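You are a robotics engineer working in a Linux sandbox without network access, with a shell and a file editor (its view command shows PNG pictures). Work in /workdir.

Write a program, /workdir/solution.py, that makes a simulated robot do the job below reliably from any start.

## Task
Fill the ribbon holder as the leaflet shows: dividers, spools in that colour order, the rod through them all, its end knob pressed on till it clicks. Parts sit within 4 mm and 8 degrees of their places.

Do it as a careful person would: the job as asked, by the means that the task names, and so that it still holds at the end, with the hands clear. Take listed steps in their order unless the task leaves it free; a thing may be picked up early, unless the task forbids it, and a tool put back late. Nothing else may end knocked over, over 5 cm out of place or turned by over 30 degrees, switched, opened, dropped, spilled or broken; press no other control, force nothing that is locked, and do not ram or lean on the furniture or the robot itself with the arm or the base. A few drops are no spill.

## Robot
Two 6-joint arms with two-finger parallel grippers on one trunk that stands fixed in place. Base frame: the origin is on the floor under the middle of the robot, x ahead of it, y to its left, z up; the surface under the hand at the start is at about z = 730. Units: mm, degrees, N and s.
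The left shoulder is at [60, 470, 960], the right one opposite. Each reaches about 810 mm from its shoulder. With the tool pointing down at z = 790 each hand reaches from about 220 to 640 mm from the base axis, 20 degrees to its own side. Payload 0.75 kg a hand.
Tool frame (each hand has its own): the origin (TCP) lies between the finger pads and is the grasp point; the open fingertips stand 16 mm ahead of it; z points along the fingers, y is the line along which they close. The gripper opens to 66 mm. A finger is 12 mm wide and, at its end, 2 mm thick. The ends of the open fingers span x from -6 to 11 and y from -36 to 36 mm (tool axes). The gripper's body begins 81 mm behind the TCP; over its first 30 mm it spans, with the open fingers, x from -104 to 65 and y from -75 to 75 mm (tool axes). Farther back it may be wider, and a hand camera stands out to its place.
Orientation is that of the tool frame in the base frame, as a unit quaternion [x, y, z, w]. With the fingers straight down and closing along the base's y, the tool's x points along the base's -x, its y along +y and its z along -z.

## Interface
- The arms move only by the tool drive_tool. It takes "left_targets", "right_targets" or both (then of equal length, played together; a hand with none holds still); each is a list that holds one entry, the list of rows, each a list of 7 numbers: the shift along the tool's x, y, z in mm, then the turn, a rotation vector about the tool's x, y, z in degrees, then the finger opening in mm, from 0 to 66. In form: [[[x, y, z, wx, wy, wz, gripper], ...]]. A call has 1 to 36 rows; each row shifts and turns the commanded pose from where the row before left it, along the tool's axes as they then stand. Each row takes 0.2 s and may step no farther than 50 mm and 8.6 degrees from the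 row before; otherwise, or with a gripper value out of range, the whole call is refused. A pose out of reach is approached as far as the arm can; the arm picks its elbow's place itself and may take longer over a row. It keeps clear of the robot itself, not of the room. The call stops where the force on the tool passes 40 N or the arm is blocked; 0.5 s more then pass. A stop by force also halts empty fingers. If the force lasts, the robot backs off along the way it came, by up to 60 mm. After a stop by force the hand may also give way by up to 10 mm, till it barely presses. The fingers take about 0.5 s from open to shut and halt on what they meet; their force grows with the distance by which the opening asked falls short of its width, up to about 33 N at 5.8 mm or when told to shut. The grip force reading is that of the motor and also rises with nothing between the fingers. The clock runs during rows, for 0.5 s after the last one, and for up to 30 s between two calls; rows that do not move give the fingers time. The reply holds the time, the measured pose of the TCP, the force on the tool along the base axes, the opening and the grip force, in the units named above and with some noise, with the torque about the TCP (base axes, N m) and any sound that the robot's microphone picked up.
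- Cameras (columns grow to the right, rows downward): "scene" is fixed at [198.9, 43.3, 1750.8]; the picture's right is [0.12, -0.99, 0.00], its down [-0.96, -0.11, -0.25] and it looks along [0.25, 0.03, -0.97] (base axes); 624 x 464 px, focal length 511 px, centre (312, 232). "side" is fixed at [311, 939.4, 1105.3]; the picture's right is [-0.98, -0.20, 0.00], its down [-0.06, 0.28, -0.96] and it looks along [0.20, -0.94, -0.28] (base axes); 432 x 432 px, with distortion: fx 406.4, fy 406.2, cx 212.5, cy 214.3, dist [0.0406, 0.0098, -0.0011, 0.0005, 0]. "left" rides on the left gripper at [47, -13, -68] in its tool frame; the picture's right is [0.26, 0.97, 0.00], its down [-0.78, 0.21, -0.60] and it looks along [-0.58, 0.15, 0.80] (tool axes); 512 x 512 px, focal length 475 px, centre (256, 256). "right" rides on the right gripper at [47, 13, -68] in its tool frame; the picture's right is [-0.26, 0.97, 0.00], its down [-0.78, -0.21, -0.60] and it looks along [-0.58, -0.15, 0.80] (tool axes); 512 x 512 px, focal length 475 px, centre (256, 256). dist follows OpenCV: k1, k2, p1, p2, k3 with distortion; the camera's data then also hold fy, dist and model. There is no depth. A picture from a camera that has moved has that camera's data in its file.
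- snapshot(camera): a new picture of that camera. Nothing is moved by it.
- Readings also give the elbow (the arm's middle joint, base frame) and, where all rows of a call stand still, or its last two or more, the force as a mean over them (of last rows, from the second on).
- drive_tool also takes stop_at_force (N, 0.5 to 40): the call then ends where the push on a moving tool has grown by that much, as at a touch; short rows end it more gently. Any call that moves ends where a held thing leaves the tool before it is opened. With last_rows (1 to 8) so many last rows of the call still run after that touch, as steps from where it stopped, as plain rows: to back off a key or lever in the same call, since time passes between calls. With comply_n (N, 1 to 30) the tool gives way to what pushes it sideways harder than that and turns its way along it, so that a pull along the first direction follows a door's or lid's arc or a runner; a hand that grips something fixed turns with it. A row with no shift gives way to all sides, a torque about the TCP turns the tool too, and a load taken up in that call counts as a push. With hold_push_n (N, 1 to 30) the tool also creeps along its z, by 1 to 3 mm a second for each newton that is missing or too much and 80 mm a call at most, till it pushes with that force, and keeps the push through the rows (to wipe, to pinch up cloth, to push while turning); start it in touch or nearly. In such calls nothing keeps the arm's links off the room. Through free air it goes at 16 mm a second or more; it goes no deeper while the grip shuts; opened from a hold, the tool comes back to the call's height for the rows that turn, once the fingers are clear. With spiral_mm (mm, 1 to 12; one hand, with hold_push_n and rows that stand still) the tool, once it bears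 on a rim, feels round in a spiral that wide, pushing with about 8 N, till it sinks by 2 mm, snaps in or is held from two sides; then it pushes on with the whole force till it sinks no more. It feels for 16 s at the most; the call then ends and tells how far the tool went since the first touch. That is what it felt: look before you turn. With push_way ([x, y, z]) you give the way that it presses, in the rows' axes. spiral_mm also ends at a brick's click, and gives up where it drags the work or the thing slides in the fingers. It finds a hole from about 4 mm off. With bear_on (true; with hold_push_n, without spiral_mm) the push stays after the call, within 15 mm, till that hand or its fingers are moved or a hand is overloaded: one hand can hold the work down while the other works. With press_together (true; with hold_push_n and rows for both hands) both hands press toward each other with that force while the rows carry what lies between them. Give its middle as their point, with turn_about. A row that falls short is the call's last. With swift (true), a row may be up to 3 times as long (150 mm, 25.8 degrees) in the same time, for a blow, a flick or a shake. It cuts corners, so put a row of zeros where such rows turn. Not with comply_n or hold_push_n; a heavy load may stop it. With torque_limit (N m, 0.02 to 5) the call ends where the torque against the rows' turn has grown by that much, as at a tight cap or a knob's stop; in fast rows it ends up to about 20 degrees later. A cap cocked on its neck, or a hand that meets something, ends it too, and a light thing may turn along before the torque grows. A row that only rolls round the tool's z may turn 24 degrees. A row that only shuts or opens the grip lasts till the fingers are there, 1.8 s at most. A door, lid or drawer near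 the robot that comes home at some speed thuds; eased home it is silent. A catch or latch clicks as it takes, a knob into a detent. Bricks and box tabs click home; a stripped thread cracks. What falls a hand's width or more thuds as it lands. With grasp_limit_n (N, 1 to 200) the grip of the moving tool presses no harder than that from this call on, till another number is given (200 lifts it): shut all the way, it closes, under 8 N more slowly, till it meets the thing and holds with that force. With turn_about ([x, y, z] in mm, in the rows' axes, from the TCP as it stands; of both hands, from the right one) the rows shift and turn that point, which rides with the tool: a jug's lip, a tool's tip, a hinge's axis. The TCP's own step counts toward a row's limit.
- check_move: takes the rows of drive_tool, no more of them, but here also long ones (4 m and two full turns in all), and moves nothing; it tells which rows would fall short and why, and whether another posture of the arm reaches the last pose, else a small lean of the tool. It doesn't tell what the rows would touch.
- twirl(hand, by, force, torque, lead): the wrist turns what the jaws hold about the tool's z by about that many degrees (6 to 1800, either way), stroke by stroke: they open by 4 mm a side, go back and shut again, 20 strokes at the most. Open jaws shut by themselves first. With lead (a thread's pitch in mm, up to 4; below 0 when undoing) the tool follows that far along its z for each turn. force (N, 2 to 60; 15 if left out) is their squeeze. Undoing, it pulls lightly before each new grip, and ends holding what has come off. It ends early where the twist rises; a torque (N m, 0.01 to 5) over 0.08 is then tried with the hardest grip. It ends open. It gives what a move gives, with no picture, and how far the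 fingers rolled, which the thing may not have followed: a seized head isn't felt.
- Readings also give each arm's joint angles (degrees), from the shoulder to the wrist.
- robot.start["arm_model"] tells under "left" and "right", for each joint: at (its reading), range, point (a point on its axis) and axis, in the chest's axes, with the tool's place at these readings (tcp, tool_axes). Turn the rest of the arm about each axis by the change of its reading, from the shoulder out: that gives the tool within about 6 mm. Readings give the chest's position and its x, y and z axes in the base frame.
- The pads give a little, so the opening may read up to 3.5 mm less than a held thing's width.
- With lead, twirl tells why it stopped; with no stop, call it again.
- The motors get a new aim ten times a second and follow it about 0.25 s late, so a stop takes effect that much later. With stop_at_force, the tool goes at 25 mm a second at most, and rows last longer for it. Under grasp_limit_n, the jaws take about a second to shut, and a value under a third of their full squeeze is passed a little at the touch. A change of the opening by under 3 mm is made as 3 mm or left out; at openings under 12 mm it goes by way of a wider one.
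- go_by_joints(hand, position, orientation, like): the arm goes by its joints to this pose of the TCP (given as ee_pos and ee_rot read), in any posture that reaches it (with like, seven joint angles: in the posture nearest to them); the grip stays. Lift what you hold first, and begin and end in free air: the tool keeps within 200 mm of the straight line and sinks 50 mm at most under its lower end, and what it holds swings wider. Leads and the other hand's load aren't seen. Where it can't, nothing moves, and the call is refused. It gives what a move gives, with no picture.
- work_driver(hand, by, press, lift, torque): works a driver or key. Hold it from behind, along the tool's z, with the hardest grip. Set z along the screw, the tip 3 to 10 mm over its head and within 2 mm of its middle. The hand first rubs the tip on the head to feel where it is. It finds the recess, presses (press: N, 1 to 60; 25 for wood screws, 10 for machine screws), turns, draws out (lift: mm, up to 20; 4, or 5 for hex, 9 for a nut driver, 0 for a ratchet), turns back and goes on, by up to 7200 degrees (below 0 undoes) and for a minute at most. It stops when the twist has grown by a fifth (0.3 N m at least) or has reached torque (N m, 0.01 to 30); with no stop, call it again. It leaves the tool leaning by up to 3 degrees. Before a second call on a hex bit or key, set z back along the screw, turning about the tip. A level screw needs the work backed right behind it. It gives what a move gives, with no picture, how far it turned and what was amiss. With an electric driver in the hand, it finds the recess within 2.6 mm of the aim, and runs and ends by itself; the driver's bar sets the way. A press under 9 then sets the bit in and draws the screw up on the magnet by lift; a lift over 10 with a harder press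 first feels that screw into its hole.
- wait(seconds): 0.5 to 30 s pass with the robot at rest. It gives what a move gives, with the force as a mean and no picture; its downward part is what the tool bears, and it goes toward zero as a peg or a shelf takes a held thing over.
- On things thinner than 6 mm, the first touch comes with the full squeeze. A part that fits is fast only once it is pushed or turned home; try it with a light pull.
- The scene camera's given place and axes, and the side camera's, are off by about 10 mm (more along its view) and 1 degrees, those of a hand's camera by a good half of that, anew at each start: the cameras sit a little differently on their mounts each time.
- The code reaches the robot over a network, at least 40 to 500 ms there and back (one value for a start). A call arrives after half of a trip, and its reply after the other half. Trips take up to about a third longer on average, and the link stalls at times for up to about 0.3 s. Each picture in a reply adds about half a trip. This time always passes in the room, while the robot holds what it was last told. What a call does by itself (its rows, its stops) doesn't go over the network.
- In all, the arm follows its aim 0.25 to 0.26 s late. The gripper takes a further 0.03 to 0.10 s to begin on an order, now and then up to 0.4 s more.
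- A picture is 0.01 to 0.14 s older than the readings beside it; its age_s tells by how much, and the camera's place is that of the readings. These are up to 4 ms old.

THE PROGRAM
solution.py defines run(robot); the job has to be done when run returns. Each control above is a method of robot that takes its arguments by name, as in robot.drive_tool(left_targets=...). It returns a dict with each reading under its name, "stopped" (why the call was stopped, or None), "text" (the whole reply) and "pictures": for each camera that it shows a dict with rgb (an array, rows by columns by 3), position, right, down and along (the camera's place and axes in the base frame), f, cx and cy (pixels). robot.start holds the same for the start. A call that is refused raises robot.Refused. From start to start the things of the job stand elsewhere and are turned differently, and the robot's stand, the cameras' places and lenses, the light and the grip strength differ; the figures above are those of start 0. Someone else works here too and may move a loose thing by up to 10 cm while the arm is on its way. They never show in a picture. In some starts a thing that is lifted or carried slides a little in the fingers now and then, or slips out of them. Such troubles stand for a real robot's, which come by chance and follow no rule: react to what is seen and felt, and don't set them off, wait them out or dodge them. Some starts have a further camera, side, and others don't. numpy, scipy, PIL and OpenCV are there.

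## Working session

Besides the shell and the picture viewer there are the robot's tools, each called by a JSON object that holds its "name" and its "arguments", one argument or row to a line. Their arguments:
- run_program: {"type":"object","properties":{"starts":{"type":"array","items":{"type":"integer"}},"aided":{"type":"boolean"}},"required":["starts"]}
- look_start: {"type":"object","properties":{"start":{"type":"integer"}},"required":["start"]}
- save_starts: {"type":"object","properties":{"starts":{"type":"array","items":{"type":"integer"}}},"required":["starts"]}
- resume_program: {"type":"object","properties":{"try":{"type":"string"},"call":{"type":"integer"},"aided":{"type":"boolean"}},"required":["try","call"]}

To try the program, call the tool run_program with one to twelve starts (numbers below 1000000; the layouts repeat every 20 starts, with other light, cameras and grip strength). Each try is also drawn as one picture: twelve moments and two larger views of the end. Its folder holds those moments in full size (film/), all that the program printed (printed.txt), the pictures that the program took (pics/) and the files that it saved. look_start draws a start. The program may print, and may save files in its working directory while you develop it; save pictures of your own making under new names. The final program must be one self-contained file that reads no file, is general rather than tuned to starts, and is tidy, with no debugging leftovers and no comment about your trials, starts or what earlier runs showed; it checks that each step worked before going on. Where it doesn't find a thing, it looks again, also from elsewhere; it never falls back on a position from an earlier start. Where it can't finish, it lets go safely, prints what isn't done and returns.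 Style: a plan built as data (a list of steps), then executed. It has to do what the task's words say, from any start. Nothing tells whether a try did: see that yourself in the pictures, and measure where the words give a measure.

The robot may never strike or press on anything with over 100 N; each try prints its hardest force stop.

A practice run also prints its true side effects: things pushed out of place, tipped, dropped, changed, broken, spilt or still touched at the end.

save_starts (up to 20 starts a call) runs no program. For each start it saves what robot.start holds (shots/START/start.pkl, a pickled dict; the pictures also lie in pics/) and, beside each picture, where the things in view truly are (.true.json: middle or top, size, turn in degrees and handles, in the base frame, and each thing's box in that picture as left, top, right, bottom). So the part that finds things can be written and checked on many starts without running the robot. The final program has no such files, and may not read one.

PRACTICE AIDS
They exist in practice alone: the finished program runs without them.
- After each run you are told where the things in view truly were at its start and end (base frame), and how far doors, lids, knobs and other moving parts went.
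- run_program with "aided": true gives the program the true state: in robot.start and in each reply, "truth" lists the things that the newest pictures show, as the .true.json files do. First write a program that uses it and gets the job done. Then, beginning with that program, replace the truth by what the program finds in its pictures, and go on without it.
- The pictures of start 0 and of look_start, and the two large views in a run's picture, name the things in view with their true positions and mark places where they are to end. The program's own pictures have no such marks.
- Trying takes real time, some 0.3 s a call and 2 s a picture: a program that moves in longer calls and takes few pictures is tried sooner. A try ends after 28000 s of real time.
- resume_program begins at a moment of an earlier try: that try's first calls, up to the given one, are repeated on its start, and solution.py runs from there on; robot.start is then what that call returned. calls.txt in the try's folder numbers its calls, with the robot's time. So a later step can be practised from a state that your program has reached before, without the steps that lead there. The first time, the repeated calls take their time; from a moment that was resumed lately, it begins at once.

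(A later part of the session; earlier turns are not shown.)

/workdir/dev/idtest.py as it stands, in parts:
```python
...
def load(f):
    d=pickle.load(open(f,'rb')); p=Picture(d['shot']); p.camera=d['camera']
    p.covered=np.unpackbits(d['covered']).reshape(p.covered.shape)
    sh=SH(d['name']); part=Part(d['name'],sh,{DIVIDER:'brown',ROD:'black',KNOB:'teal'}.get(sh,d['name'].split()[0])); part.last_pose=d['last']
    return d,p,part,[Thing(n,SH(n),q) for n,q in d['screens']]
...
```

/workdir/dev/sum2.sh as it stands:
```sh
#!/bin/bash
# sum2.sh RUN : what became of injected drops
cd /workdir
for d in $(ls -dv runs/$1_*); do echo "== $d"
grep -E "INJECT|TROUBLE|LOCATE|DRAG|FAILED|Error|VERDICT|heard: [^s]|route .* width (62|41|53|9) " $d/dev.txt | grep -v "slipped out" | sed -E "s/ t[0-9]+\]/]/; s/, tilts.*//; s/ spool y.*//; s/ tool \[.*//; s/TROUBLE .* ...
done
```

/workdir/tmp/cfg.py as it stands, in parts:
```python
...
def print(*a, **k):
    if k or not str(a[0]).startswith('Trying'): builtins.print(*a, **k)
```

{"name": "run_program", "arguments": {
  "starts": [240,241,243,244,245,246,250,252],
  "aided": true
}}

```text
start 240: the program ran to its end; ended at 492 s after 288 calls; force stops 0; side effects: none; picture: runs/063_start240/film.png
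truly, at the start (base frame, mm): ribbon spool middle [380.0, -25.0, 765.0], turned 0.0 degrees; ribbon spool middle [380.0, -181.0, 765.0], turned 0.0 degrees; ribbon spool middle [380.0, -129.0, 765.0], turned 0.0 degrees; ribbon spool middle [380.0, 27.0, 765.0], turned 0.0 degrees; ribbon spool middle [380.0, -77.0, 765.0], turned 0.0 degrees; divider middle [530.0, -68.0, 759.0], turned -90.0 degrees; divider middle [530.0, -108.0, 759.0], turned -90.0 degrees; divider middle [530.0, -148.0, 759.0], turned -90.0 degrees; divider middle [530.0, -188.0, 759.0], turned -90.0 degrees; spool rod middle [360.0, 324.0, 757.0], turned -179.0 degrees; end knob middle [346.0, 133.0, 748.0], turned 7.0 degrees; ribbon work board middle [450.0, 122.0, 744.0], turned -90.0 degrees; ribbon holder middle [490.0, 122.0, 767.0], turned -90.0 degrees
truly, at the end (base frame, mm): ribbon spool middle [488.0, 180.0, 775.0], turned 179.0 degrees; ribbon spool middle [488.0, 154.0, 775.0], turned 0.0 degrees; ribbon spool middle [489.0, 125.0, 775.0], turned -1.0 degrees; ribbon spool middle [490.0, 97.0, 775.0], turned 180.0 degrees; ribbon spool middle [487.0, 69.0, 775.0], turned -179.0 degrees; divider middle [530.0, -68.0, 759.0], turned -90.0 degrees; divider middle [530.0, -108.0, 759.0], turned -90.0 degrees; divider middle [530.0, -148.0, 759.0], turned -90.0 degrees; divider middle [530.0, -188.0, 759.0], turned -90.0 degrees; spool rod middle [360.0, 324.0, 757.0], turned -179.0 degrees; end knob middle [346.0, 133.0, 748.0], turned 7.0 degrees; leaf pane middle [446.0, 608.0, 739.0], turned 0.0 degrees; leaf pane middle [552.0, 596.0, 739.0], turned 144.0 degrees; leaf pane middle [545.0, 674.0, 739.0], turned 38.0 degrees

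start 241: the program ran to its end; ended at 497 s after 286 calls; force stops 0; side effects: none; picture: runs/063_start241/film.png
truly, at the start (base frame, mm): ribbon spool middle [330.0, 25.0, 765.0], turned 0.0 degrees; ribbon spool middle [330.0, -131.0, 765.0], turned 0.0 degrees; ribbon spool middle [330.0, -79.0, 765.0], turned 0.0 degrees; ribbon spool middle [330.0, 77.0, 765.0], turned 0.0 degrees; ribbon spool middle [330.0, -27.0, 765.0], turned 0.0 degrees; divider middle [480.0, -18.0, 759.0], turned -90.0 degrees; divider middle [480.0, -58.0, 759.0], turned -90.0 degrees; divider middle [480.0, -98.0, 759.0], turned -90.0 degrees; divider middle [480.0, -138.0, 759.0], turned -90.0 degrees; spool rod middle [310.0, 374.0, 757.0], turned -179.0 degrees; end knob middle [325.0, 231.0, 748.0], turned 84.0 degrees; ribbon holder middle [440.0, 172.0, 767.0], turned -90.0 degrees; ribbon work board middle [400.0, 172.0, 744.0], turned -90.0 degrees
truly, at the end (base frame, mm): ribbon spool middle [439.0, 231.0, 775.0], turned -1.0 degrees; ribbon spool middle [440.0, 200.0, 775.0], turned -1.0 degrees; ribbon spool middle [439.0, 172.0, 775.0], turned 178.0 degrees; ribbon spool middle [438.0, 149.0, 775.0], turned -1.0 degrees; ribbon spool middle [442.0, 119.0, 775.0], turned 179.0 degrees; divider middle [480.0, -18.0, 759.0], turned -90.0 degrees; divider middle [480.0, -58.0, 759.0], turned -90.0 degrees; divider middle [480.0, -98.0, 759.0], turned -90.0 degrees; divider middle [480.0, -138.0, 759.0], turned -90.0 degrees; spool rod middle [310.0, 374.0, 757.0], turned -179.0 degrees; end knob middle [325.0, 231.0, 748.0], turned 84.0 degrees; leaf pane middle [396.0, 658.0, 739.0], turned 0.0 degrees; leaf pane middle [394.0, 742.0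, 739.0], turned -94.0 degrees; leaf pane middle [502.0, 646.0, 739.0], turned 144.0 degrees; ribbon holder middle [439.0, 176.0, 767.0], turned -91.0 degrees; ribbon work board middle [400.0, 172.0, 744.0], turned -90.0 degrees

start 243: the program ran to its end; ended at 1992 s after 600 calls; force stops 0; side effects: ribbon spool orange is still touched; picture: runs/063_start243/film.png
truly, at the start (base frame, mm): ribbon spool middle [330.0, -125.0, 765.0], turned 0.0 degrees; ribbon spool middle [330.0, -281.0, 765.0], turned 0.0 degrees; ribbon spool middle [330.0, -229.0, 765.0], turned 0.0 degrees; ribbon spool middle [330.0, -73.0, 765.0], turned 0.0 degrees; ribbon spool middle [330.0, -177.0, 765.0], turned 0.0 degrees; divider middle [480.0, -168.0, 759.0], turned -90.0 degrees; divider middle [480.0, -208.0, 759.0], turned -90.0 degrees; divider middle [480.0, -248.0, 759.0], turned -90.0 degrees; divider middle [480.0, -288.0, 759.0], turned -90.0 degrees; spool rod middle [310.0, 224.0, 757.0], turned -179.0 degrees; end knob middle [354.0, -19.0, 748.0], turned -73.0 degrees; ribbon holder middle [440.0, 22.0, 767.0], turned -90.0 degrees; ribbon work board middle [400.0, 22.0, 744.0], turned -90.0 degrees; ribbon holder leaflet middle [738.0, 3.0, 863.0], turned -103.0 degrees
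truly, at the end (base frame, mm): ribbon spool middle [442.0, 76.0, 775.0], turned 180.0 degrees; ribbon spool middle [195.0, -284.0, 756.0], turned -180.0 degrees; ribbon spool middle [443.0, 23.0, 775.0], turned 1.0 degrees; ribbon spool middle [440.0, -4.0, 775.0], turned 1.0 degrees; ribbon spool middle [437.0, -32.0, 775.0], turned 0.0 degrees; divider middle [480.0, -168.0, 759.0], turned -90.0 degrees; divider middle [480.0, -208.0, 759.0], turned -90.0 degrees; divider middle [480.0, -248.0, 759.0], turned -90.0 degrees; divider middle [480.0, -288.0, 759.0], turned -90.0 degrees; spool rod middle [310.0, 224.0, 757.0], turned -179.0 degrees; end knob middle [354.0, -19.0, 748.0], turned -73.0 degrees; leaf pane middle [396.0, 508.0, 739.0], turned 0.0 degrees; leaf pane middle [502.0, 496.0, 739.0], turned 144.0 degrees; leaf pane middle [621.0, 512.0, 740.0], turned 86.0 degrees
FAILED lay the orange spool in its bay

start 244: the program ran to its end; ended at 511 s after 295 calls; force stops 0; side effects: none; picture: runs/063_start244/film.png
truly, at the start (base frame, mm): ribbon spool middle [430.0, -25.0, 765.0], turned 0.0 degrees; ribbon spool middle [430.0, -181.0, 765.0], turned 0.0 degrees; ribbon spool middle [430.0, -129.0, 765.0], turned 0.0 degrees; ribbon spool middle [430.0, 27.0, 765.0], turned 0.0 degrees; ribbon spool middle [430.0, -77.0, 765.0], turned 0.0 degrees; divider middle [580.0, -68.0, 759.0], turned -90.0 degrees; divider middle [580.0, -108.0, 759.0], turned -90.0 degrees; divider middle [580.0, -148.0, 759.0], turned -90.0 degrees; divider middle [580.0, -188.0, 759.0], turned -90.0 degrees; spool rod middle [410.0, 324.0, 757.0], turned -179.0 degrees; end knob middle [432.0, 172.0, 748.0], turned -152.0 degrees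; ribbon work board middle [500.0, 122.0, 744.0], turned -90.0 degrees; ribbon holder middle [540.0, 122.0, 767.0], turned -90.0 degrees
truly, at the end (base frame, mm): ribbon spool middle [537.0, 176.0, 775.0], turned -179.0 degrees; ribbon spool middle [543.0, 148.0, 775.0], turned 180.0 degrees; ribbon spool middle [542.0, 121.0, 775.0], turned 0.0 degrees; ribbon spool middle [539.0, 91.0, 775.0], turned -3.0 degrees; ribbon spool middle [540.0, 67.0, 775.0], turned -180.0 degrees; divider middle [580.0, -68.0, 759.0], turned -90.0 degrees; divider middle [580.0, -108.0, 759.0], turned -90.0 degrees; divider middle [580.0, -148.0, 759.0], turned -90.0 degrees; divider middle [580.0, -188.0, 759.0], turned -90.0 degrees; spool rod middle [410.0, 324.0, 757.0], turned -179.0 degrees; end knob middle [432.0, 172.0, 748.0], turned -152.0 degrees; leaf pane middle [496.0, 608.0, 739.0], turned 0.0 degrees; leaf pane middle [494.0, 692.0, 739.0], turned -94.0 degrees; leaf pane middle [602.0, 596.0, 739.0], turned 144.0 degrees; leaf pane middle [595.0, 674.0, 739.0], turned 38.0 degrees

start 245: the program ran to its end; ended at 493 s after 293 calls; force stops 0; side effects: none; picture: runs/063_start245/film.png
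truly, at the start (base frame, mm): ribbon spool middle [330.0, -25.0, 765.0], turned 0.0 degrees; ribbon spool middle [330.0, -181.0, 765.0], turned 0.0 degrees; ribbon spool middle [330.0, -129.0, 765.0], turned 0.0 degrees; ribbon spool middle [330.0, 27.0, 765.0], turned 0.0 degrees; ribbon spool middle [330.0, -77.0, 765.0], turned 0.0 degrees; divider middle [480.0, -68.0, 759.0], turned -90.0 degrees; divider middle [480.0, -108.0, 759.0], turned -90.0 degrees; divider middle [480.0, -148.0, 759.0], turned -90.0 degrees; divider middle [480.0, -188.0, 759.0], turned -90.0 degrees; spool rod middle [310.0, 324.0, 757.0], turned -179.0 degrees; end knob middle [384.0, 14.0, 749.0], turned 179.0 degrees; ribbon holder middle [440.0, 122.0, 767.0], turned -90.0 degrees; ribbon work board middle [400.0, 122.0, 744.0], turned -90.0 degrees; ribbon holder leaflet middle [705.0, 7.0, 863.0], turned -93.0 degrees; light switch rocker middle [886.0, -300.0, 1143.0], turned to 7.0 degrees (shut -7.0, open 7.0)
truly, at the end (base frame, mm): ribbon spool middle [443.0, 177.0, 775.0], turned 180.0 degrees; ribbon spool middle [439.0, 149.0, 775.0], turned -1.0 degrees; ribbon spool middle [439.0, 120.0, 775.0], turned 0.0 degrees; ribbon spool middle [440.0, 91.0, 775.0], turned -1.0 degrees; ribbon spool middle [442.0, 66.0, 775.0], turned -180.0 degrees; divider middle [480.0, -68.0, 759.0], turned -90.0 degrees; divider middle [480.0, -108.0, 759.0], turned -90.0 degrees; divider middle [480.0, -148.0, 759.0], turned -90.0 degrees; divider middle [480.0, -188.0, 759.0], turned -90.0 degrees; spool rod middle [310.0, 324.0, 757.0], turned -179.0 degrees; end knob middle [384.0, 14.0, 749.0], turned 180.0 degrees; leaf pane middle [396.0, 608.0, 739.0], turned 0.0 degrees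; leaf pane middle [502.0, 596.0, 739.0], turned 144.0 degrees; leaf pane middle [495.0, 674.0, 739.0], turned 38.0 degrees; leaf pane middle [621.0, 612.0, 740.0], turned 86.0 degrees
truly, parts that move: light switch rocker turns from -7 (shut) to 7 (open) degrees: 7 at the start, 7 to 7 on the way, 7 at the end

start 246: the program ran to its end; ended at 1585 s after 557 calls; force stops 0; side effects: none; picture: runs/063_start246/film.png
truly, at the start (base frame, mm): ribbon spool middle [380.0, -75.0, 765.0], turned 0.0 degrees; ribbon spool middle [380.0, -231.0, 765.0], turned 0.0 degrees; ribbon spool middle [380.0, -179.0, 765.0], turned 0.0 degrees; ribbon spool middle [380.0, -23.0, 765.0], turned 0.0 degrees; ribbon spool middle [380.0, -127.0, 765.0], turned 0.0 degrees; divider middle [530.0, -118.0, 759.0], turned -90.0 degrees; divider middle [530.0, -158.0, 759.0], turned -90.0 degrees; divider middle [530.0, -198.0, 759.0], turned -90.0 degrees; divider middle [530.0, -238.0, 759.0], turned -90.0 degrees; spool rod middle [360.0, 274.0, 757.0], turned -179.0 degrees; end knob middle [350.0, 47.0, 748.0], turned 52.0 degrees; ribbon work board middle [450.0, 72.0, 744.0], turned -90.0 degrees; ribbon holder middle [490.0, 72.0, 767.0], turned -90.0 degrees
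truly, at the end (base frame, mm): ribbon spool middle [381.0, -96.0, 755.0], turned 92.0 degrees; ribbon spool middle [490.0, 110.0, 767.0], turned -38.0 degrees; ribbon spool middle [490.0, 72.0, 775.0], turned 0.0 degrees; ribbon spool middle [488.0, 42.0, 775.0], turned 176.0 degrees; ribbon spool middle [489.0, 13.0, 775.0], turned 180.0 degrees; divider middle [530.0, -118.0, 759.0], turned -90.0 degrees; divider middle [530.0, -158.0, 759.0], turned -90.0 degrees; divider middle [530.0, -198.0, 759.0], turned -90.0 degrees; divider middle [530.0, -238.0, 759.0], turned -90.0 degrees; spool rod middle [360.0, 274.0, 757.0], turned -179.0 degrees; end knob middle [350.0, 47.0, 748.0], turned 53.0 degrees; leaf pane middle [446.0, 558.0, 739.0], turned 0.0 degrees; leaf pane middle [444.0, 642.0, 739.0], turned -94.0 degrees; leaf pane middle [552.0, 546.0, 739.0], turned 144.0 degrees; leaf pane middle [545.0, 624.0, 739.0], turned 38.0 degrees
FAILED lay the red spool in its bay

start 250: the program ran to its end; ended at 473 s after 257 calls; force stops 0; side effects: none; picture: runs/063_start250/film.png
truly, at the start (base frame, mm): ribbon spool middle [330.0, -175.0, 765.0], turned 0.0 degrees; ribbon spool middle [330.0, -331.0, 765.0], turned 0.0 degrees; ribbon spool middle [330.0, -279.0, 765.0], turned 0.0 degrees; ribbon spool middle [330.0, -123.0, 765.0], turned 0.0 degrees; ribbon spool middle [330.0, -227.0, 765.0], turned 0.0 degrees; divider middle [480.0, -218.0, 759.0], turned -90.0 degrees; divider middle [480.0, -258.0, 759.0], turned -90.0 degrees; divider middle [480.0, -298.0, 759.0], turned -90.0 degrees; divider middle [480.0, -338.0, 759.0], turned -90.0 degrees; spool rod middle [310.0, 174.0, 757.0], turned -179.0 degrees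; end knob middle [348.0, -66.0, 748.0], turned 163.0 degrees; ribbon work board middle [400.0, -28.0, 744.0], turned -90.0 degrees; ribbon holder middle [440.0, -28.0, 767.0], turned -90.0 degrees; ribbon holder leaflet middle [717.0, 8.0, 863.0], turned -86.0 degrees
truly, at the end (base frame, mm): ribbon spool middle [442.0, 33.0, 775.0], turned 0.0 degrees; ribbon spool middle [437.0, 1.0, 775.0], turned -1.0 degrees; ribbon spool middle [436.0, -24.0, 775.0], turned 1.0 degrees; ribbon spool middle [440.0, -53.0, 775.0], turned -179.0 degrees; ribbon spool middle [436.0, -80.0, 775.0], turned 0.0 degrees; divider middle [480.0, -218.0, 759.0], turned -90.0 degrees; divider middle [480.0, -258.0, 759.0], turned -90.0 degrees; divider middle [480.0, -298.0, 759.0], turned -90.0 degrees; divider middle [480.0, -338.0, 759.0], turned -90.0 degrees; spool rod middle [310.0, 174.0, 757.0], turned -179.0 degrees; end knob middle [348.0, -66.0, 748.0], turned 163.0 degrees; leaf pane middle [394.0, 542.0, 739.0], turned -94.0 degrees; leaf pane middle [396.0, 458.0, 739.0], turned 0.0 degrees; leaf pane middle [495.0, 524.0, 739.0], turned 38.0 degrees; leaf pane middle [502.0, 446.0, 739.0], turned 144.0 degrees; leaf frame middle [510.0, 708.0, 736.0], turned -90.0 degrees

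start 252: the program ran to its end; ended at 566 s after 289 calls; force stops 0; side effects: none; picture: runs/063_start252/film.png
truly, at the start (base frame, mm): ribbon spool middle [380.0, 25.0, 765.0], turned 0.0 degrees; ribbon spool middle [380.0, -131.0, 765.0], turned 0.0 degrees; ribbon spool middle [380.0, -79.0, 765.0], turned 0.0 degrees; ribbon spool middle [380.0, 77.0, 765.0], turned 0.0 degrees; ribbon spool middle [380.0, -27.0, 765.0], turned 0.0 degrees; divider middle [530.0, -18.0, 759.0], turned -90.0 degrees; divider middle [530.0, -58.0, 759.0], turned -90.0 degrees; divider middle [530.0, -98.0, 759.0], turned -90.0 degrees; divider middle [530.0, -138.0, 759.0], turned -90.0 degrees; spool rod middle [360.0, 374.0, 757.0], turned -179.0 degrees; end knob middle [402.0, 276.0, 748.0], turned -127.0 degrees; ribbon holder middle [490.0, 172.0, 767.0], turned -90.0 degrees; ribbon work board middle [450.0, 172.0, 744.0], turned -90.0 degrees
truly, at the end (base frame, mm): ribbon spool middle [493.0, 227.0, 775.0], turned 180.0 degrees; ribbon spool middle [493.0, 201.0, 775.0], turned 0.0 degrees; ribbon spool middle [487.0, 173.0, 775.0], turned -180.0 degrees; ribbon spool middle [490.0, 144.0, 775.0], turned 0.0 degrees; ribbon spool middle [491.0, 115.0, 775.0], turned 178.0 degrees; divider middle [530.0, -18.0, 759.0], turned -90.0 degrees; divider middle [530.0, -58.0, 759.0], turned -90.0 degrees; divider middle [530.0, -98.0, 759.0], turned -90.0 degrees; divider middle [530.0, -138.0, 759.0], turned -90.0 degrees; spool rod middle [360.0, 374.0, 757.0], turned -179.0 degrees; end knob middle [402.0, 276.0, 748.0], turned -127.0 degrees; leaf pane middle [446.0, 658.0, 739.0], turned 0.0 degrees; leaf pane middle [444.0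, 742.0, 739.0], turned -94.0 degrees; leaf pane middle [552.0, 646.0, 739.0], turned 144.0 degrees; leaf pane middle [545.0, 724.0, 739.0], turned 38.0 degrees
```

```bash
cd /workdir; dev/sum2.sh 063 2300
```

```text
== runs/063_start240
[c29] INJECT red spool h 24;[c36] L red spool [-110.8 -145.8 27.7 -14.1 1. -179.1] 135 0.96 1.5;[c76] INJECT orange spool h 50;[c84] L orange spool [-111. -313.1 31.4 0. -0.7 -7.4] 227 0.95 1.5;[c143] INJECT yellow spool h 41;[c150] L yellow spool [-110.8 -247.5 27. 0. 0. 179.8] 231 0.91 0.0;[c206] INJECT green spool h 37;[c213] L green spool [-110.4 -98.5 27. 0. 0. 179.7] 133 0.88 0.0;[c248] INJECT purple spool h 57;[c256] L purple spool [-110. -194.9 28.2 0.2 -3.8 0.4] 256 0.96 1.5;[c288] VERDICT div 20.7 spool 257.9;

== runs/063_start241
[c29] INJECT red spool h 57;[c36] L red spool [-110.7 -149.7 27. 0. 0. -0. ] 132 0.85 0.0;[c72] INJECT orange spool h 42;[c80] L orange spool [-111. -304.6 27. 0. 0. -0.1] 290 0.94 0.0;[c137] INJECT yellow spool h 74;[c144] L yellow spool [-111.8 -284.8 16.8 81.1 47.2 46.2] 344 0.96 1.5;[c144] route yellow spool left width 53 open 66 ease 54;[c205] INJECT green spool h 26;[c212] L green spool [-110.4 -95. 27. 0. 0. 0.3] 138 0.98 0.0;[c246] INJECT purple spool h 79;[c254] L purple spool [-110.9 -202. 27. 0. 0. 0.7] 290 0.93 0.0;[c286] VERDICT div 21.0 spool 258.8;

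== runs/063_start243
[c27] INJECT red spool h 42;[c34] L red spool [-110.1 -124.7 27.8 38.1 42. 164.5] 258 0.96 1.5;[c34] route red spool right width 53 open 66 ease 70;[c100] INJECT orange spool h 53;[c108] L orange spool [ 74.3 473.9 21.7 -11.6 24.7 -172. ] 168 0.62 1.5;[c111] L orange spool [ 59.1 479.8 20.2 -7.4 12.1 4.2] 171 0.55 1.5;[c117] L orange spool [-247.4 -306.2 18. 0. 0. 0.2] 142 0.58 0.0;[c123] L orange spool [-106.8 -306.2 80.1 -0.2 30.2 -0. ] 0 0.00 1.5;[c126] L orange spool [-106.8 -306.2 80.1 -0.2 30.2 -0. ] 0 0.00 1.5;[c131] L orange spool [-109. -315.2 30.9 7. -46.7 -97.6] 156 0.29 1.5;[c134] L orange spool [-128. -296.9 29.5 14.5 -16.1 -89.3] 164 0.25 1.5;[c141] L orange spool [ 252.9 -124. 22.5 8.2 3.6 2.7] 114 0.70 1.5;[c144] T orange spool is not where it was expected;[c151] L orange spool [ 71.6 474.4 19.7 -13.7 24.4 -171.7] 163 0.64 1.5;[c154] L orange spool [ 59.2 479.9 21.1 -18.1 -10.9 -174.6] 175 0.52 1.5;[c157] L orange spool [ 252.9 -124. 22.5 8.7 -26.4 0.4] 0 0.00 1.5;[c160] L orange spool [ 47.2 473.3 18.3 15. 6.3 5.6] 161 0.66 1.5;[c166] L orange spool [ 250.3 -114.5 15.1 29. -9.5 35.3] 100 0.70 1.5;[c170] T orange spool is not where it was expected;[c177] L orange spool [ 250.3 -114.5 15.1 37.9 -37.9 27.1] 0 0.00 1.5;[c180] L orange spool [ 250.3 -114.5 15.1 37.9 -37.9 27.1] 0 0.00 1.5;[c182] L orange spool [ 250.3 -114.5 15.1 37.9 -37.9 27.1] 0 0.00 1.5;[c185] L orange spool [ 47.1 472.9 18.2 15.2 5.5 5.6] 160 0.66 1.5;[c190] L orange spool [ 259.9 -116.4 18. 0. 0. 1.8] 122 0.46 0.0;[c208] T orange spool was not found;[c214] L orange spool [ 73.3 474.5 22.8 -11.3 25. -171.9] 166 0.62 1.5;[c217] L orange spool [ 57.8 479.9 20.4 -22.9 -11.3 -174.1] 173 0.55 1.5;[c219] L orange spool [ 250.3 -114.5 15.1 37.9 -37.9 27.1] 0 0.00 1.5;[c222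] L orange spool [ 49.3 474.5 19.1 6.8 -2. 4.9] 160 0.54 1.5;[c227] L orange spool [ 233.4 -133.9 23.8 23. -20.9 -92.4] 105 0.49 1.5;[c246] T orange spool was not found;[c251] L orange spool [ 250.3 -114.5 15.1 37.9 -37.9 27.1] 0 0.00 1.5;[c254] L orange spool [ 73.4 474. 22.8 -9.4 24.9 -172.2] 166 0.63 1.5;[c256] L orange spool [ 48.3 473.7 19.5 14.8 0.2 4.9] 149 0.65 1.5;[c259] L orange spool [ 250.3 -114.5 15.1 37.9 -37.9 27.1] 0 0.00 1.5;[c264] L orange spool [ 260.2 -116.2 18. 0. 0. 1.8] 122 0.48 0.0;[c266] L o

== runs/063_start244
[c29] INJECT red spool h 48;[c36] L red spool [-111.1 -142.2 27. 0. 0. 0.1] 174 0.93 0.0;[c74] INJECT orange spool h 21;[c82] L orange spool [-109.1 -307. 27. -0. -0. -179.9] 286 0.95 0.0;[c142] INJECT yellow spool h 53;[c149] L yellow spool [-109.1 -243.9 27. -0. -0. -179.8] 298 0.91 0.0;[c208] INJECT green spool h 28;[c215] L green spool [-111.3 -94.5 27. 0. 0. -0.1] 170 0.89 0.0;[c249] T left hand does not reach that far;[c295] VERDICT div 21.6 spool 255.0;

== runs/063_start245
[c31] INJECT red spool h 72;[c38] L red spool [-111.2 -141.6 27. 0. 0. -0.6] 125 0.86 0.0;[c76] INJECT orange spool h 32;[c84] L orange spool [-109.2 -299.8 27. 0. 0. 0.1] 221 0.93 0.0;[c143] INJECT yellow spool h 76;[c150] L yellow spool [-109.1 -246.1 27. 0. 0. 180. ] 232 0.91 0.0;[c208] INJECT green spool h 43;[c215] L green spool [-110.9 -97.1 27. 0. 0. 2.3] 191 0.96 0.0;[c251] INJECT purple spool h 20;[c259] L purple spool [-110.8 -199.5 27. 0. 0. 0. ] 257 0.94 0.0;[c293] VERDICT div 23.5 spool 253.7;

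== runs/063_start246
[c29] INJECT red spool h 76;[c37] L red spool [-117.3 -181.4 27. 0. 0. 2.9] 87 0.31 0.0;[c39] L red spool [-102.8 -145.9 115.9 -0.8 -29.9 1.3] 0 0.00 1.5;[c41] L red spool [-111.5 -148.7 106.1 -0.3 -30. 0.3] 0 0.00 1.5;[c45] L red spool [-120.4 -181.9 27. -0. -0. -173.3] 85 0.24 0.0;[c48] L red spool [-131.2 -157.5 27. 0. 0. 90.3] 96 0.39 0.0;[c57] L red spool [ 277.8 -139.3 18. -0. -0. -178.1] 86 0.63 0.0;[c67] T red spool was not found;[c73] L red spool [ -99.4 -142.5 117.2 13.5 -28.3 16.2] 0 0.00 1.5;[c76] L red spool [-120.4 -172.5 33.3 -8.1 20. -145.4] 183 0.39 1.5;[c78] L red spool [ 278.7 -137.4 18. 0. 0. 2.6] 76 0.63 0.0;[c83] L red spool [-136. -161.5 31.9 11.2 -6.4 -89.3] 101 0.74 1.5;[c90] T red spool is not where it was expected;[c96] L red spool [-142.7 -170.7 39.4 5.1 -24.7 -90.8] 116 0.74 1.5;[c102] T red spool is not where it was expected;[c108] L red spool [-117. -181.6 27. -0. -0. -172.6] 85 0.31 0.0;[c110] L red spool [-118.9 -158.6 27. 0. 0. 95.4] 75 0.38 0.0;[c112] L red spool [-142.7 -170.7 39.4 5.1 -24.7 -90.8] 0 0.00 1.5;[c114] L red spool [-142.2 -175.9 32.5 7.6 -19.2 -141.1] 153 0.26 1.5;[c116] L red spool [-134.1 -166.9 50. 14.6 -15.6 -89.7] 71 0.50 1.5;[c127] L red spool [ 276.6 -139.7 18. -0. -0. -178.4] 86 0.62 0.0;[c137] T red spool was not found;[c143] L red spool [-119.2 -158.8 27. 0. 0. -84.4] 74 0.35 0.0;[c146] L red spool [-143.2 -170.3 40.6 5. -24.6 -90.9] 115 0.75 1.5;[c156] T red spool is not where it was expected;[c162] L red spool [-105.8 -174.4 33.9 27.9 -7.1 -25.4] 115 0.21 1.5;[c164] L red spool [-118.8 -158.9 27. 0. 0. -84.4] 78 0.35 0.0;[c166] L red spool [-138.4 -175.7 35.6 1.8 -21.5 -90.5] 0 0.00 1.5;[c168] L red spool [-132.5 -154.5 23.7 31.9 -24.2 -88.3] 135 0.45 1.5;[c170] L red spool [-107.8 -166.9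 22.6 40.1 -17.1 -21.3] 71 0.29 1.5;[c181] L red spool [ 276.8 -139.9 18. -0. -0. -178.3] 85 0.66 0.0;[c191] T red spool was not found;[c197] L red spool [-119.2 -158.7 27. 0. 0. 93.8] 79 0.33 0.0;[c200] L red spool [-116.4 -173.9 26.6 16.9 7. 24.2] 172 0.39 1.5;[c202] L red spool [ 278.6 -137.1 18. 0. 0. 3.9] 76 0.60 0.0;[c205] L red spool [-112.4 -170.3 23.5 47.4 15.2 -9.2] 59 0.00 1.5;[c208] L red spool [-149.7 -172.6 42.5 -21.7 -26.1 88.2] 114 0.57 1.5;[c218] L red spool [ 274.8 -139.6 18. 0. 0. 0.5] 90 0.58 0.0

== runs/063_start250
[c27] INJECT red spool h 53;[c34] L red spool [-110.6 -138.7 27. 0. 0. 0.2] 175 0.92 0.0;[c68] INJECT orange spool h 22;[c76] L orange spool [-110.4 -298.3 27. -0. -0. -179. ] 269 0.93 0.0;[c111] INJECT yellow spool h 32;[c118] L yellow spool [-109.6 -252.4 27. 0. 0. 0.1] 314 0.92 0.0;[c152] INJECT green spool h 61;[c159] L green spool [-110.2 -66.3 21.1 27.7 -97.8 -130.4] 300 0.95 1.5;[c159] route green spool right width 53 open 66 ease 67;[c219] INJECT purple spool h 37;[c227] L purple spool [-110.5 -200.8 27. 0. 0. -1.1] 320 0.96 0.0;[c257] VERDICT div 21.8 spool 258.7;

== runs/063_start252
[c29] INJECT red spool h 54;[c36] L red spool [-109.4 -146.5 27. 0. 0. -0.7] 136 0.89 0.0;[c72] INJECT orange spool h 46;[c80] L orange spool [-108.5 -299.3 27. 0. 0. -0.2] 252 0.96 0.0;[c138] INJECT yellow spool h 65;[c145] L yellow spool [-111.1 -247.3 27. 0. 0. 0.1] 177 0.86 0.0;[c182] INJECT green spool h 40;[c189] L green spool [-108.8 -91.4 27. -0. -0. -178.9] 137 0.98 0.0;[c223] INJECT purple spool h 63;[c231] L purple spool [-109. -243.9 16.2 90.1 -0.9 -1.4] 351 0.97 1.5;[c231] route purple spool right width 53 open 66 ease 70;[c289] VERDICT div 28.7 spool 254.7;
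```

```bash
cd /workdir; cat dev/v.py; cat dev/idtest.py; ls runs/063_start246/v0[3-5]*.jpg | tr '\n' ' '; python3 dev/v.py 063_start246 3 0.9 35-48
```

```text
import sys,glob,cv2,numpy as np,re
# v.py run cols scale [first last | list]
sys.path.insert(0,'/workdir/dev');from dbg import sheet
fs=sorted(glob.glob('/workdir/runs/'+sys.argv[1]+'/v*.jpg'),key=lambda f:int(re.findall(r'v(\d+)',f)[-1]));n=[int(re.findall(r'v(\d+)',f)[-1]) for f in fs]
sel=[]
for a in sys.argv[4:] or ['0-9999']:
    lo,hi=(a.split('-')*2)[:2];sel+=[f for f,k in zip(fs,n) if int(lo)<=k<=int(hi)]
sheet([cv2.imread(f) for f in sel],int(sys.argv[2]),sc=float(sys.argv[3]))
# idtest.py glob... : identify offline against the truth
import sys,glob,pickle,time,re,os
os.environ['OMP_NUM_THREADS']=os.environ['OPENBLAS_NUM_THREADS']='1'
src=''.join(open(f).read() for f in sorted(glob.glob('/workdir/src/[1-9]_*.py')))
exec(src); cv2.setNumThreads(1)
def say(*a): pass
np.set_printoptions(suppress=True,precision=1,linewidth=200)
SH=lambda n: BOARD if n=='board' else HOLDER if n=='holder' else DIVIDER if 'divider' in n else SPOOL if 'spool' in n else ROD if n=='rod' else KNOB
KIND={DIVIDER:'divider',SPOOL:'ribbon spool',ROD:'spool rod',KNOB:'end knob'}
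def load(f):
    d=pickle.load(open(f,'rb')); p=Picture(d['shot']); p.camera=d['camera']
    p.covered=np.unpackbits(d['covered']).reshape(p.covered.shape)
    sh=SH(d['name']); part=Part(d['name'],sh,{DIVIDER:'brown',ROD:'black',KNOB:'teal'}.get(sh,d['name'].split()[0])); part.last_pose=d['last']
    return d,p,part,[Thing(n,SH(n),q) for n,q in d['screens']]
def truths(d,f,sh):
    t=d['truth']; t=t['things'] if isinstance(t,dict) else t
    if not t: return None
    b=[x for x in t if x['name']=='ribbon work board']
    if not b: return None
    B=shift(*b[0]['centre'][:2],739)@turn(z=(b[0]['yaw']+90+90)%180-90)@shift(x=40)
    return [(carry(inv(B),x['centre']),x['tilt']) for x in t if x['name']==KIND[sh]]
def one(f):
    d,p,part,screens=load(f); t0=time.time()
    found=identify(part,p,d['point'],screens); dt=time.time()-t0
    tr=truths(d,f,part.shape)
    mid=carry(found.pose,part.shape.middle)
    if not tr: near=err=np.full(3,999.); tilt=-1
    else:
        c,tilt=min(tr,key=lambda e:norm(e[0]-mid)); err=mid-c; near=min((e[0]-d['point'] for e in tr),key=norm)
    return f,part.name,found.seen,found.support,found.doubt[2],err,norm(near[:2]),tilt,dt
if __name__=='__main__':
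    from multiprocessing import Pool
    fs=[f for a in sys.argv[1:] for f in sorted(glob.glob('/workdir/runs/'+a))]
    fs=[f for f in fs if '040_start1' not in f and not('040_start0' in f and int(re.findall(r'id(\d+)',f)[0])>330) and not('040_start6' in f and int(re.findall(r'id(\d+)',f)[0])>360) and not('040_start5' in f and int(re.findall(r'id(\d+)',f)[0])>545)]
    res=Pool(2).map(one,fs,1); pickle.dump(res,open('/workdir/tmp/idres.pkl','wb'))
    n=dict(good=0,false=0,miss=0,none=0)
    for f,name,seen,sup,dz,err,near,tilt,dt in res:
        ok=seen>25 and sup>0.7
        k='good' if ok and norm(err)<4.5 else 'false' if ok else 'miss' if near<25 else 'none'
        n[k]+=1
        if k in('false','miss'): print(k,f[14:-4].replace('_start','s'),name,seen,'%.2f'%sup,int(dz>0),err,'near %.0f'%near,tilt)
    print(n,'mean time %.1f'%np.mean([r[-1] for r in res]))
runs/063_start246/v037.jpg runs/063_start246/v039.jpg runs/063_start246/v041.jpg runs/063_start246/v043.jpg runs/063_start246/v045.jpg runs/063_start246/v048.jpg runs/063_start246/v051.jpg runs/063_start246/v053.jpg runs/063_start246/v055.jpg runs/063_start246/v057.jpg 
```

View /workdir/tmp/a.png

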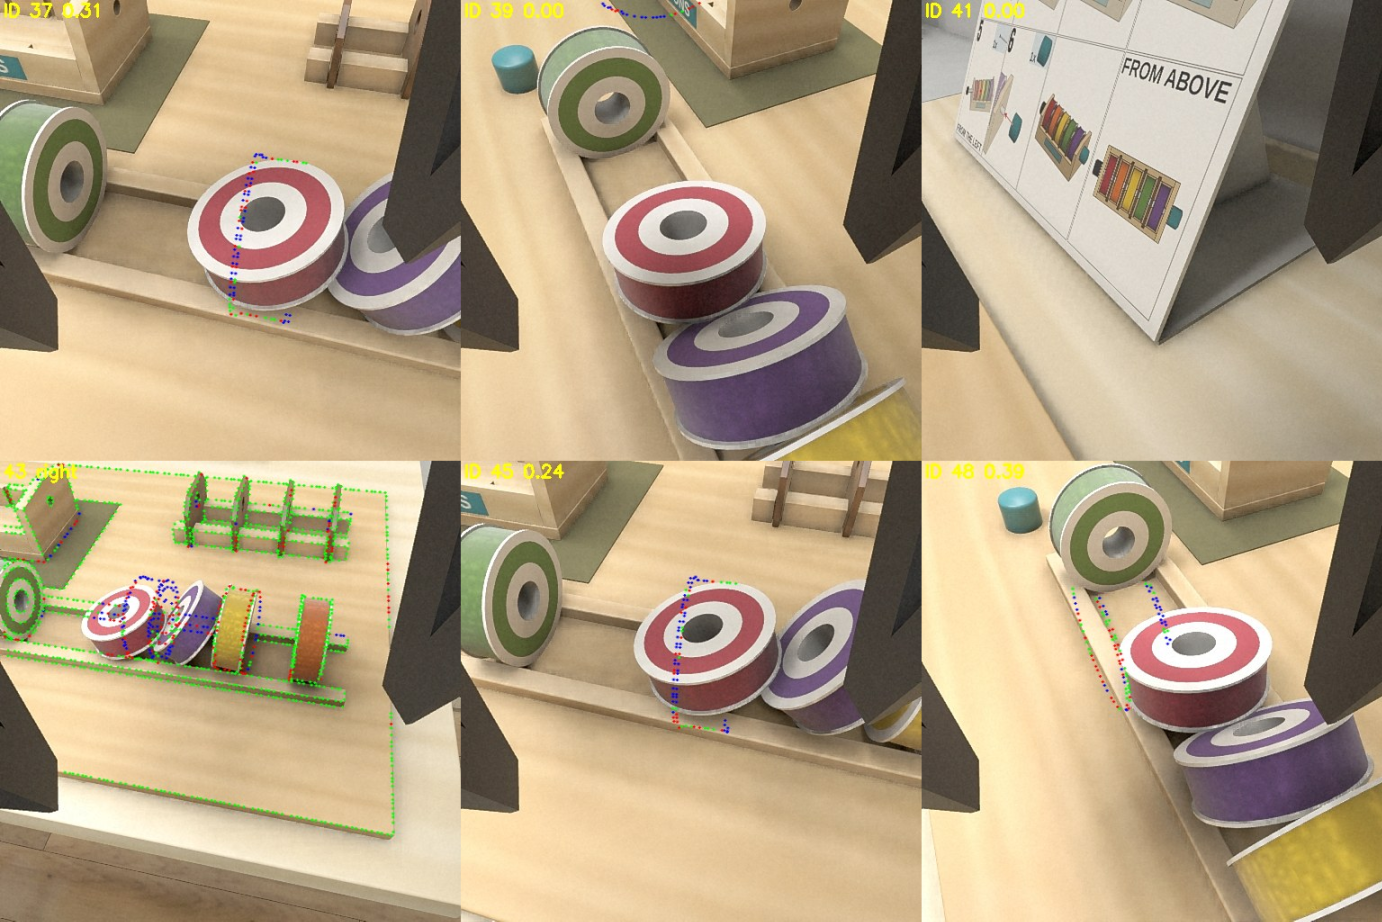

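```bash
cd /workdir; python3 dev/v.py 063_start243 3 0.9 108 114-120 141; ls runs/063_start243/film | head -20
```

```text
00_0s.png
01_44s.png
02_122s.png
03_197s.png
04_327s.png
05_536s.png
06_809s.png
07_982s.png
08_1184s.png
09_1422s.png
10_1862s.png
11_1992s.png
```

View /workdir/tmp/a.png

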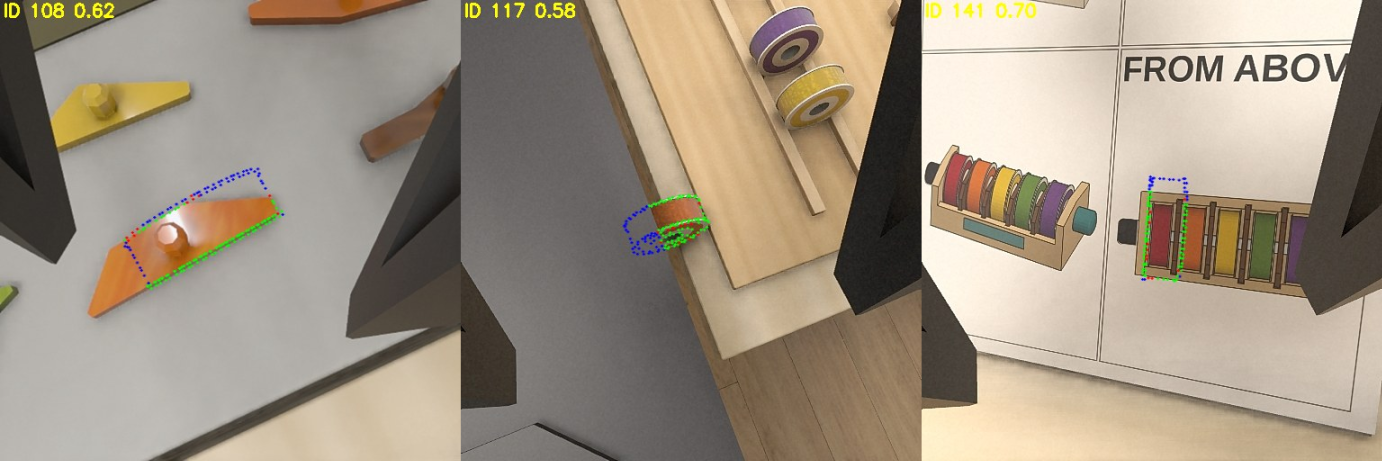

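```bash
cd /workdir; python3 - <<'EOF'
import pickle,numpy as np
res=pickle.load(open('tmp/idres.pkl','rb'))
print(len(res))
for kind in ('divider','spool','rod','knob'):
    g=sorted(round(r[3],2) for r in res if kind in r[1] and r[2]>25 and np.linalg.norm(r[5])<4.5 and r[3]>0.5)
    f=sorted(round(r[3],2) for r in res if kind in r[1] and r[2]>25 and np.linalg.norm(r[5])>=4.5 and r[3]>0.6)
    print(kind,'good',len(g),[float(x) for x in g[:14]],'false',len(f),[float(x) for x in f[-14:]])
EOF
grep -h "LOCATE" runs/05[0-9]_*/dev.txt runs/06[0-2]_*/dev.txt | awk '{n=$4; if($5=="spool")n="spool"; s=$(NF-1); if(s>0.6) a[n]=a[n]" "s} END{for(k in a) print k, a[k]}' | while read k rest; do echo $k $(echo $rest | tr ' ' '\n' | sort -n | tr '\n' ' '); done
```

```text
90
divider good 37 [0.6700000166893005, 0.6800000071525574, 0.7099999785423279, 0.7400000095367432, 0.7400000095367432, 0.75, 0.7699999809265137, 0.8199999928474426, 0.8199999928474426, 0.8299999833106995, 0.8399999737739563, 0.8500000238418579, 0.8500000238418579, 0.8500000238418579] false 6 [0.6299999952316284, 0.6299999952316284, 0.6499999761581421, 0.6600000262260437, 0.7599999904632568, 0.8399999737739563]
spool good 13 [0.75, 0.8600000143051147, 0.8600000143051147, 0.9100000262260437, 0.9100000262260437, 0.9300000071525574, 0.9399999976158142, 0.949999988079071, 0.9599999785423279, 0.9599999785423279, 0.9800000190734863, 1.0, 1.0] false 0 []
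rod good 0 [] false 2 [0.6200000047683716, 0.8799999952316284]
knob good 3 [0.8500000238418579, 0.9100000262260437, 0.9599999785423279] false 0 []
divider 0.70 0.84 0.85 0.86 0.88 0.89 0.89 0.90 0.92 0.93 0.95
spool 1.00
knob 0.82 0.88 0.91
```

```bash
cd /workdir; grep -E "look|LOCATE" runs/063_start246/dev.txt | sed -n 6,18p | sed -E 's/dtool \[[^]]*\]//' | cut -c1-200; echo; python3 - <<'EOF'
import re,glob,collections
# how often does a loose part show low support in a trusted look in normal runs?
n=collections.Counter();ex=[]
for f in glob.glob('/workdir/runs/062_*/dev.txt')+glob.glob('/workdir/runs/058_*/dev.txt'):
    for l in open(f):
        if '  look' not in l: continue
        it=dict((a,(int(b),float(c))) for a,b,c in re.findall(r'(\w+):(\d+)/([\d.]+)',l))
        if it.get('board',(0,0))[1]<0.6: continue
        for k,(s,p) in it.items():
            if k in('board','holder'):continue
            if s>60: n['all']+=1; n['<.5']+=p<.5; n['<.4']+=p<.4; n['<.3']+=p<.3
            if s>60 and p<.45: ex.append((f[14:26],l[:12],k,s,p))
print(n); print(ex[:25])
EOF
```

```text
[c37 t69] LOCATE red spool [-107.7 -165.6   15. ] [-117.3 -181.4   27.     0.     0.     2.9] 87 0.31 0.0
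[c39 t82]   look r n1183 sup0.63  board:364/0.71 holder:80/0.86 yellow:68/0.71 green:296/0.94 purple:342/0.19 knob:33/0.94 
[c39 t82] LOCATE red spool [-107.7 -165.6   15. ] [-102.8 -145.9  115.9   -0.8  -29.9    1.3] 0 0.00 1.5
[c41 t94]   look r n33 sup1.00  board:33/1.00 
[c41 t94] LOCATE red spool [ 249.8 -156.9   15. ] [-111.5 -148.7  106.1   -0.3  -30.     0.3] 0 0.00 1.5
[c43 t104]   look r n1404 sup0.79  board:690/0.91 holder:107/0.80 d1:44/0.85 d2:37/0.90 d3:39/0.79 d4:45/0.71 orange:95/0.96 yellow:94/0.46 green:98/0.92 purple:155/0.25 
[c45 t108]   look r n1125 sup0.75  board:550/0.81 holder:72/0.65 d1:37/0.73 d2:34/0.88 yellow:28/0.62 green:242/0.96 purple:162/0.28 
[c45 t108] LOCATE red spool [-130.3 -176.5   15. ] [-120.4 -181.9   27.    -0.    -0.  -173.3] 85 0.24 0.0
[c48 t124]   look r n1153 sup0.63  board:350/0.68 holder:54/0.89 yellow:114/0.65 green:276/0.94 purple:323/0.20 knob:36/1.00 
[c48 t124] LOCATE red spool [-130.3 -176.5   15. ] [-131.2 -157.5   27.     0.     0.    90.3] 96 0.39 0.0
[c51 t137]   look r n892 sup0.76  board:509/0.81 d1:63/0.91 d2:54/0.84 d3:47/0.82 d4:55/0.63 orange:44/0.91 yellow:45/0.72 purple:75/0.27 
[c53 t141]   look r n900 sup0.90  board:442/0.92 holder:326/0.87 green:95/0.86 knob:29/1.00 
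[c55 t145]   look r n678 sup0.94  board:308/0.97 holder:293/0.92 d1:21/0.67 green:47/0.90 

Counter({'all': 7483, '<.5': 42, '<.4': 18, '<.3': 8})
[('062_start228', '[c19 t31]   ', 'yellow', 118, 0.38), ('062_start228', '[c558 t927] ', 'yellow', 102, 0.43), ('062_start228', '[c566 t952] ', 'knob', 71, 0.09), ('062_start230', '[c19 t32]   ', 'red', 160, 0.43), ('062_start230', '[c323 t520] ', 'green', 69, 0.44), ('062_start224', '[c19 t27]   ', 'green', 166, 0.42), ('062_start222', '[c19 t33]   ', 'purple', 117, 0.33), ('062_start231', '[c15 t22]   ', 'green', 65, 0.31), ('062_start231', '[c19 t32]   ', 'red', 170, 0.29), ('062_start223', '[c19 t27]   ', 'yellow', 131, 0.39), ('062_start223', '[c425 t618] ', 'red', 62, 0.41), ('062_start229', '[c486 t843] ', 'knob', 67, 0.0), ('062_start220', '[c43 t64]   ', 'green', 76, 0.37), ('062_start220', '[c97 t153]  ', 'green', 77, 0.32), ('062_start220', '[c152 t243] ', 'green', 89, 0.4), ('062_start227', '[c38 t57]   ', 'green', 121, 0.32), ('058_start203', '[c368 t528] ', 'd3', 69, 0.27), ('058_start206', '[c19 t32]   ', 'red', 171, 0.4), ('058_start204', '[c19 t30]   ', 'orange', 63, 0.32), ('058_start201', '[c15 t20]   ', 'green', 140, 0.26), ('058_start208', '[c15 t19]   ', 'green', 115, 0.29), ('058_start210', '[c19 t28]   ', 'yellow', 110, 0.42), ('058_start202', '[c410 t676] ', 'd2', 69, 0.42), ('058_start205', '[c364 t665] ', 'd1', 64, 0.11), ('058_start207', '[c38 t53]   ', 'green', 127, 0.28)]
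```

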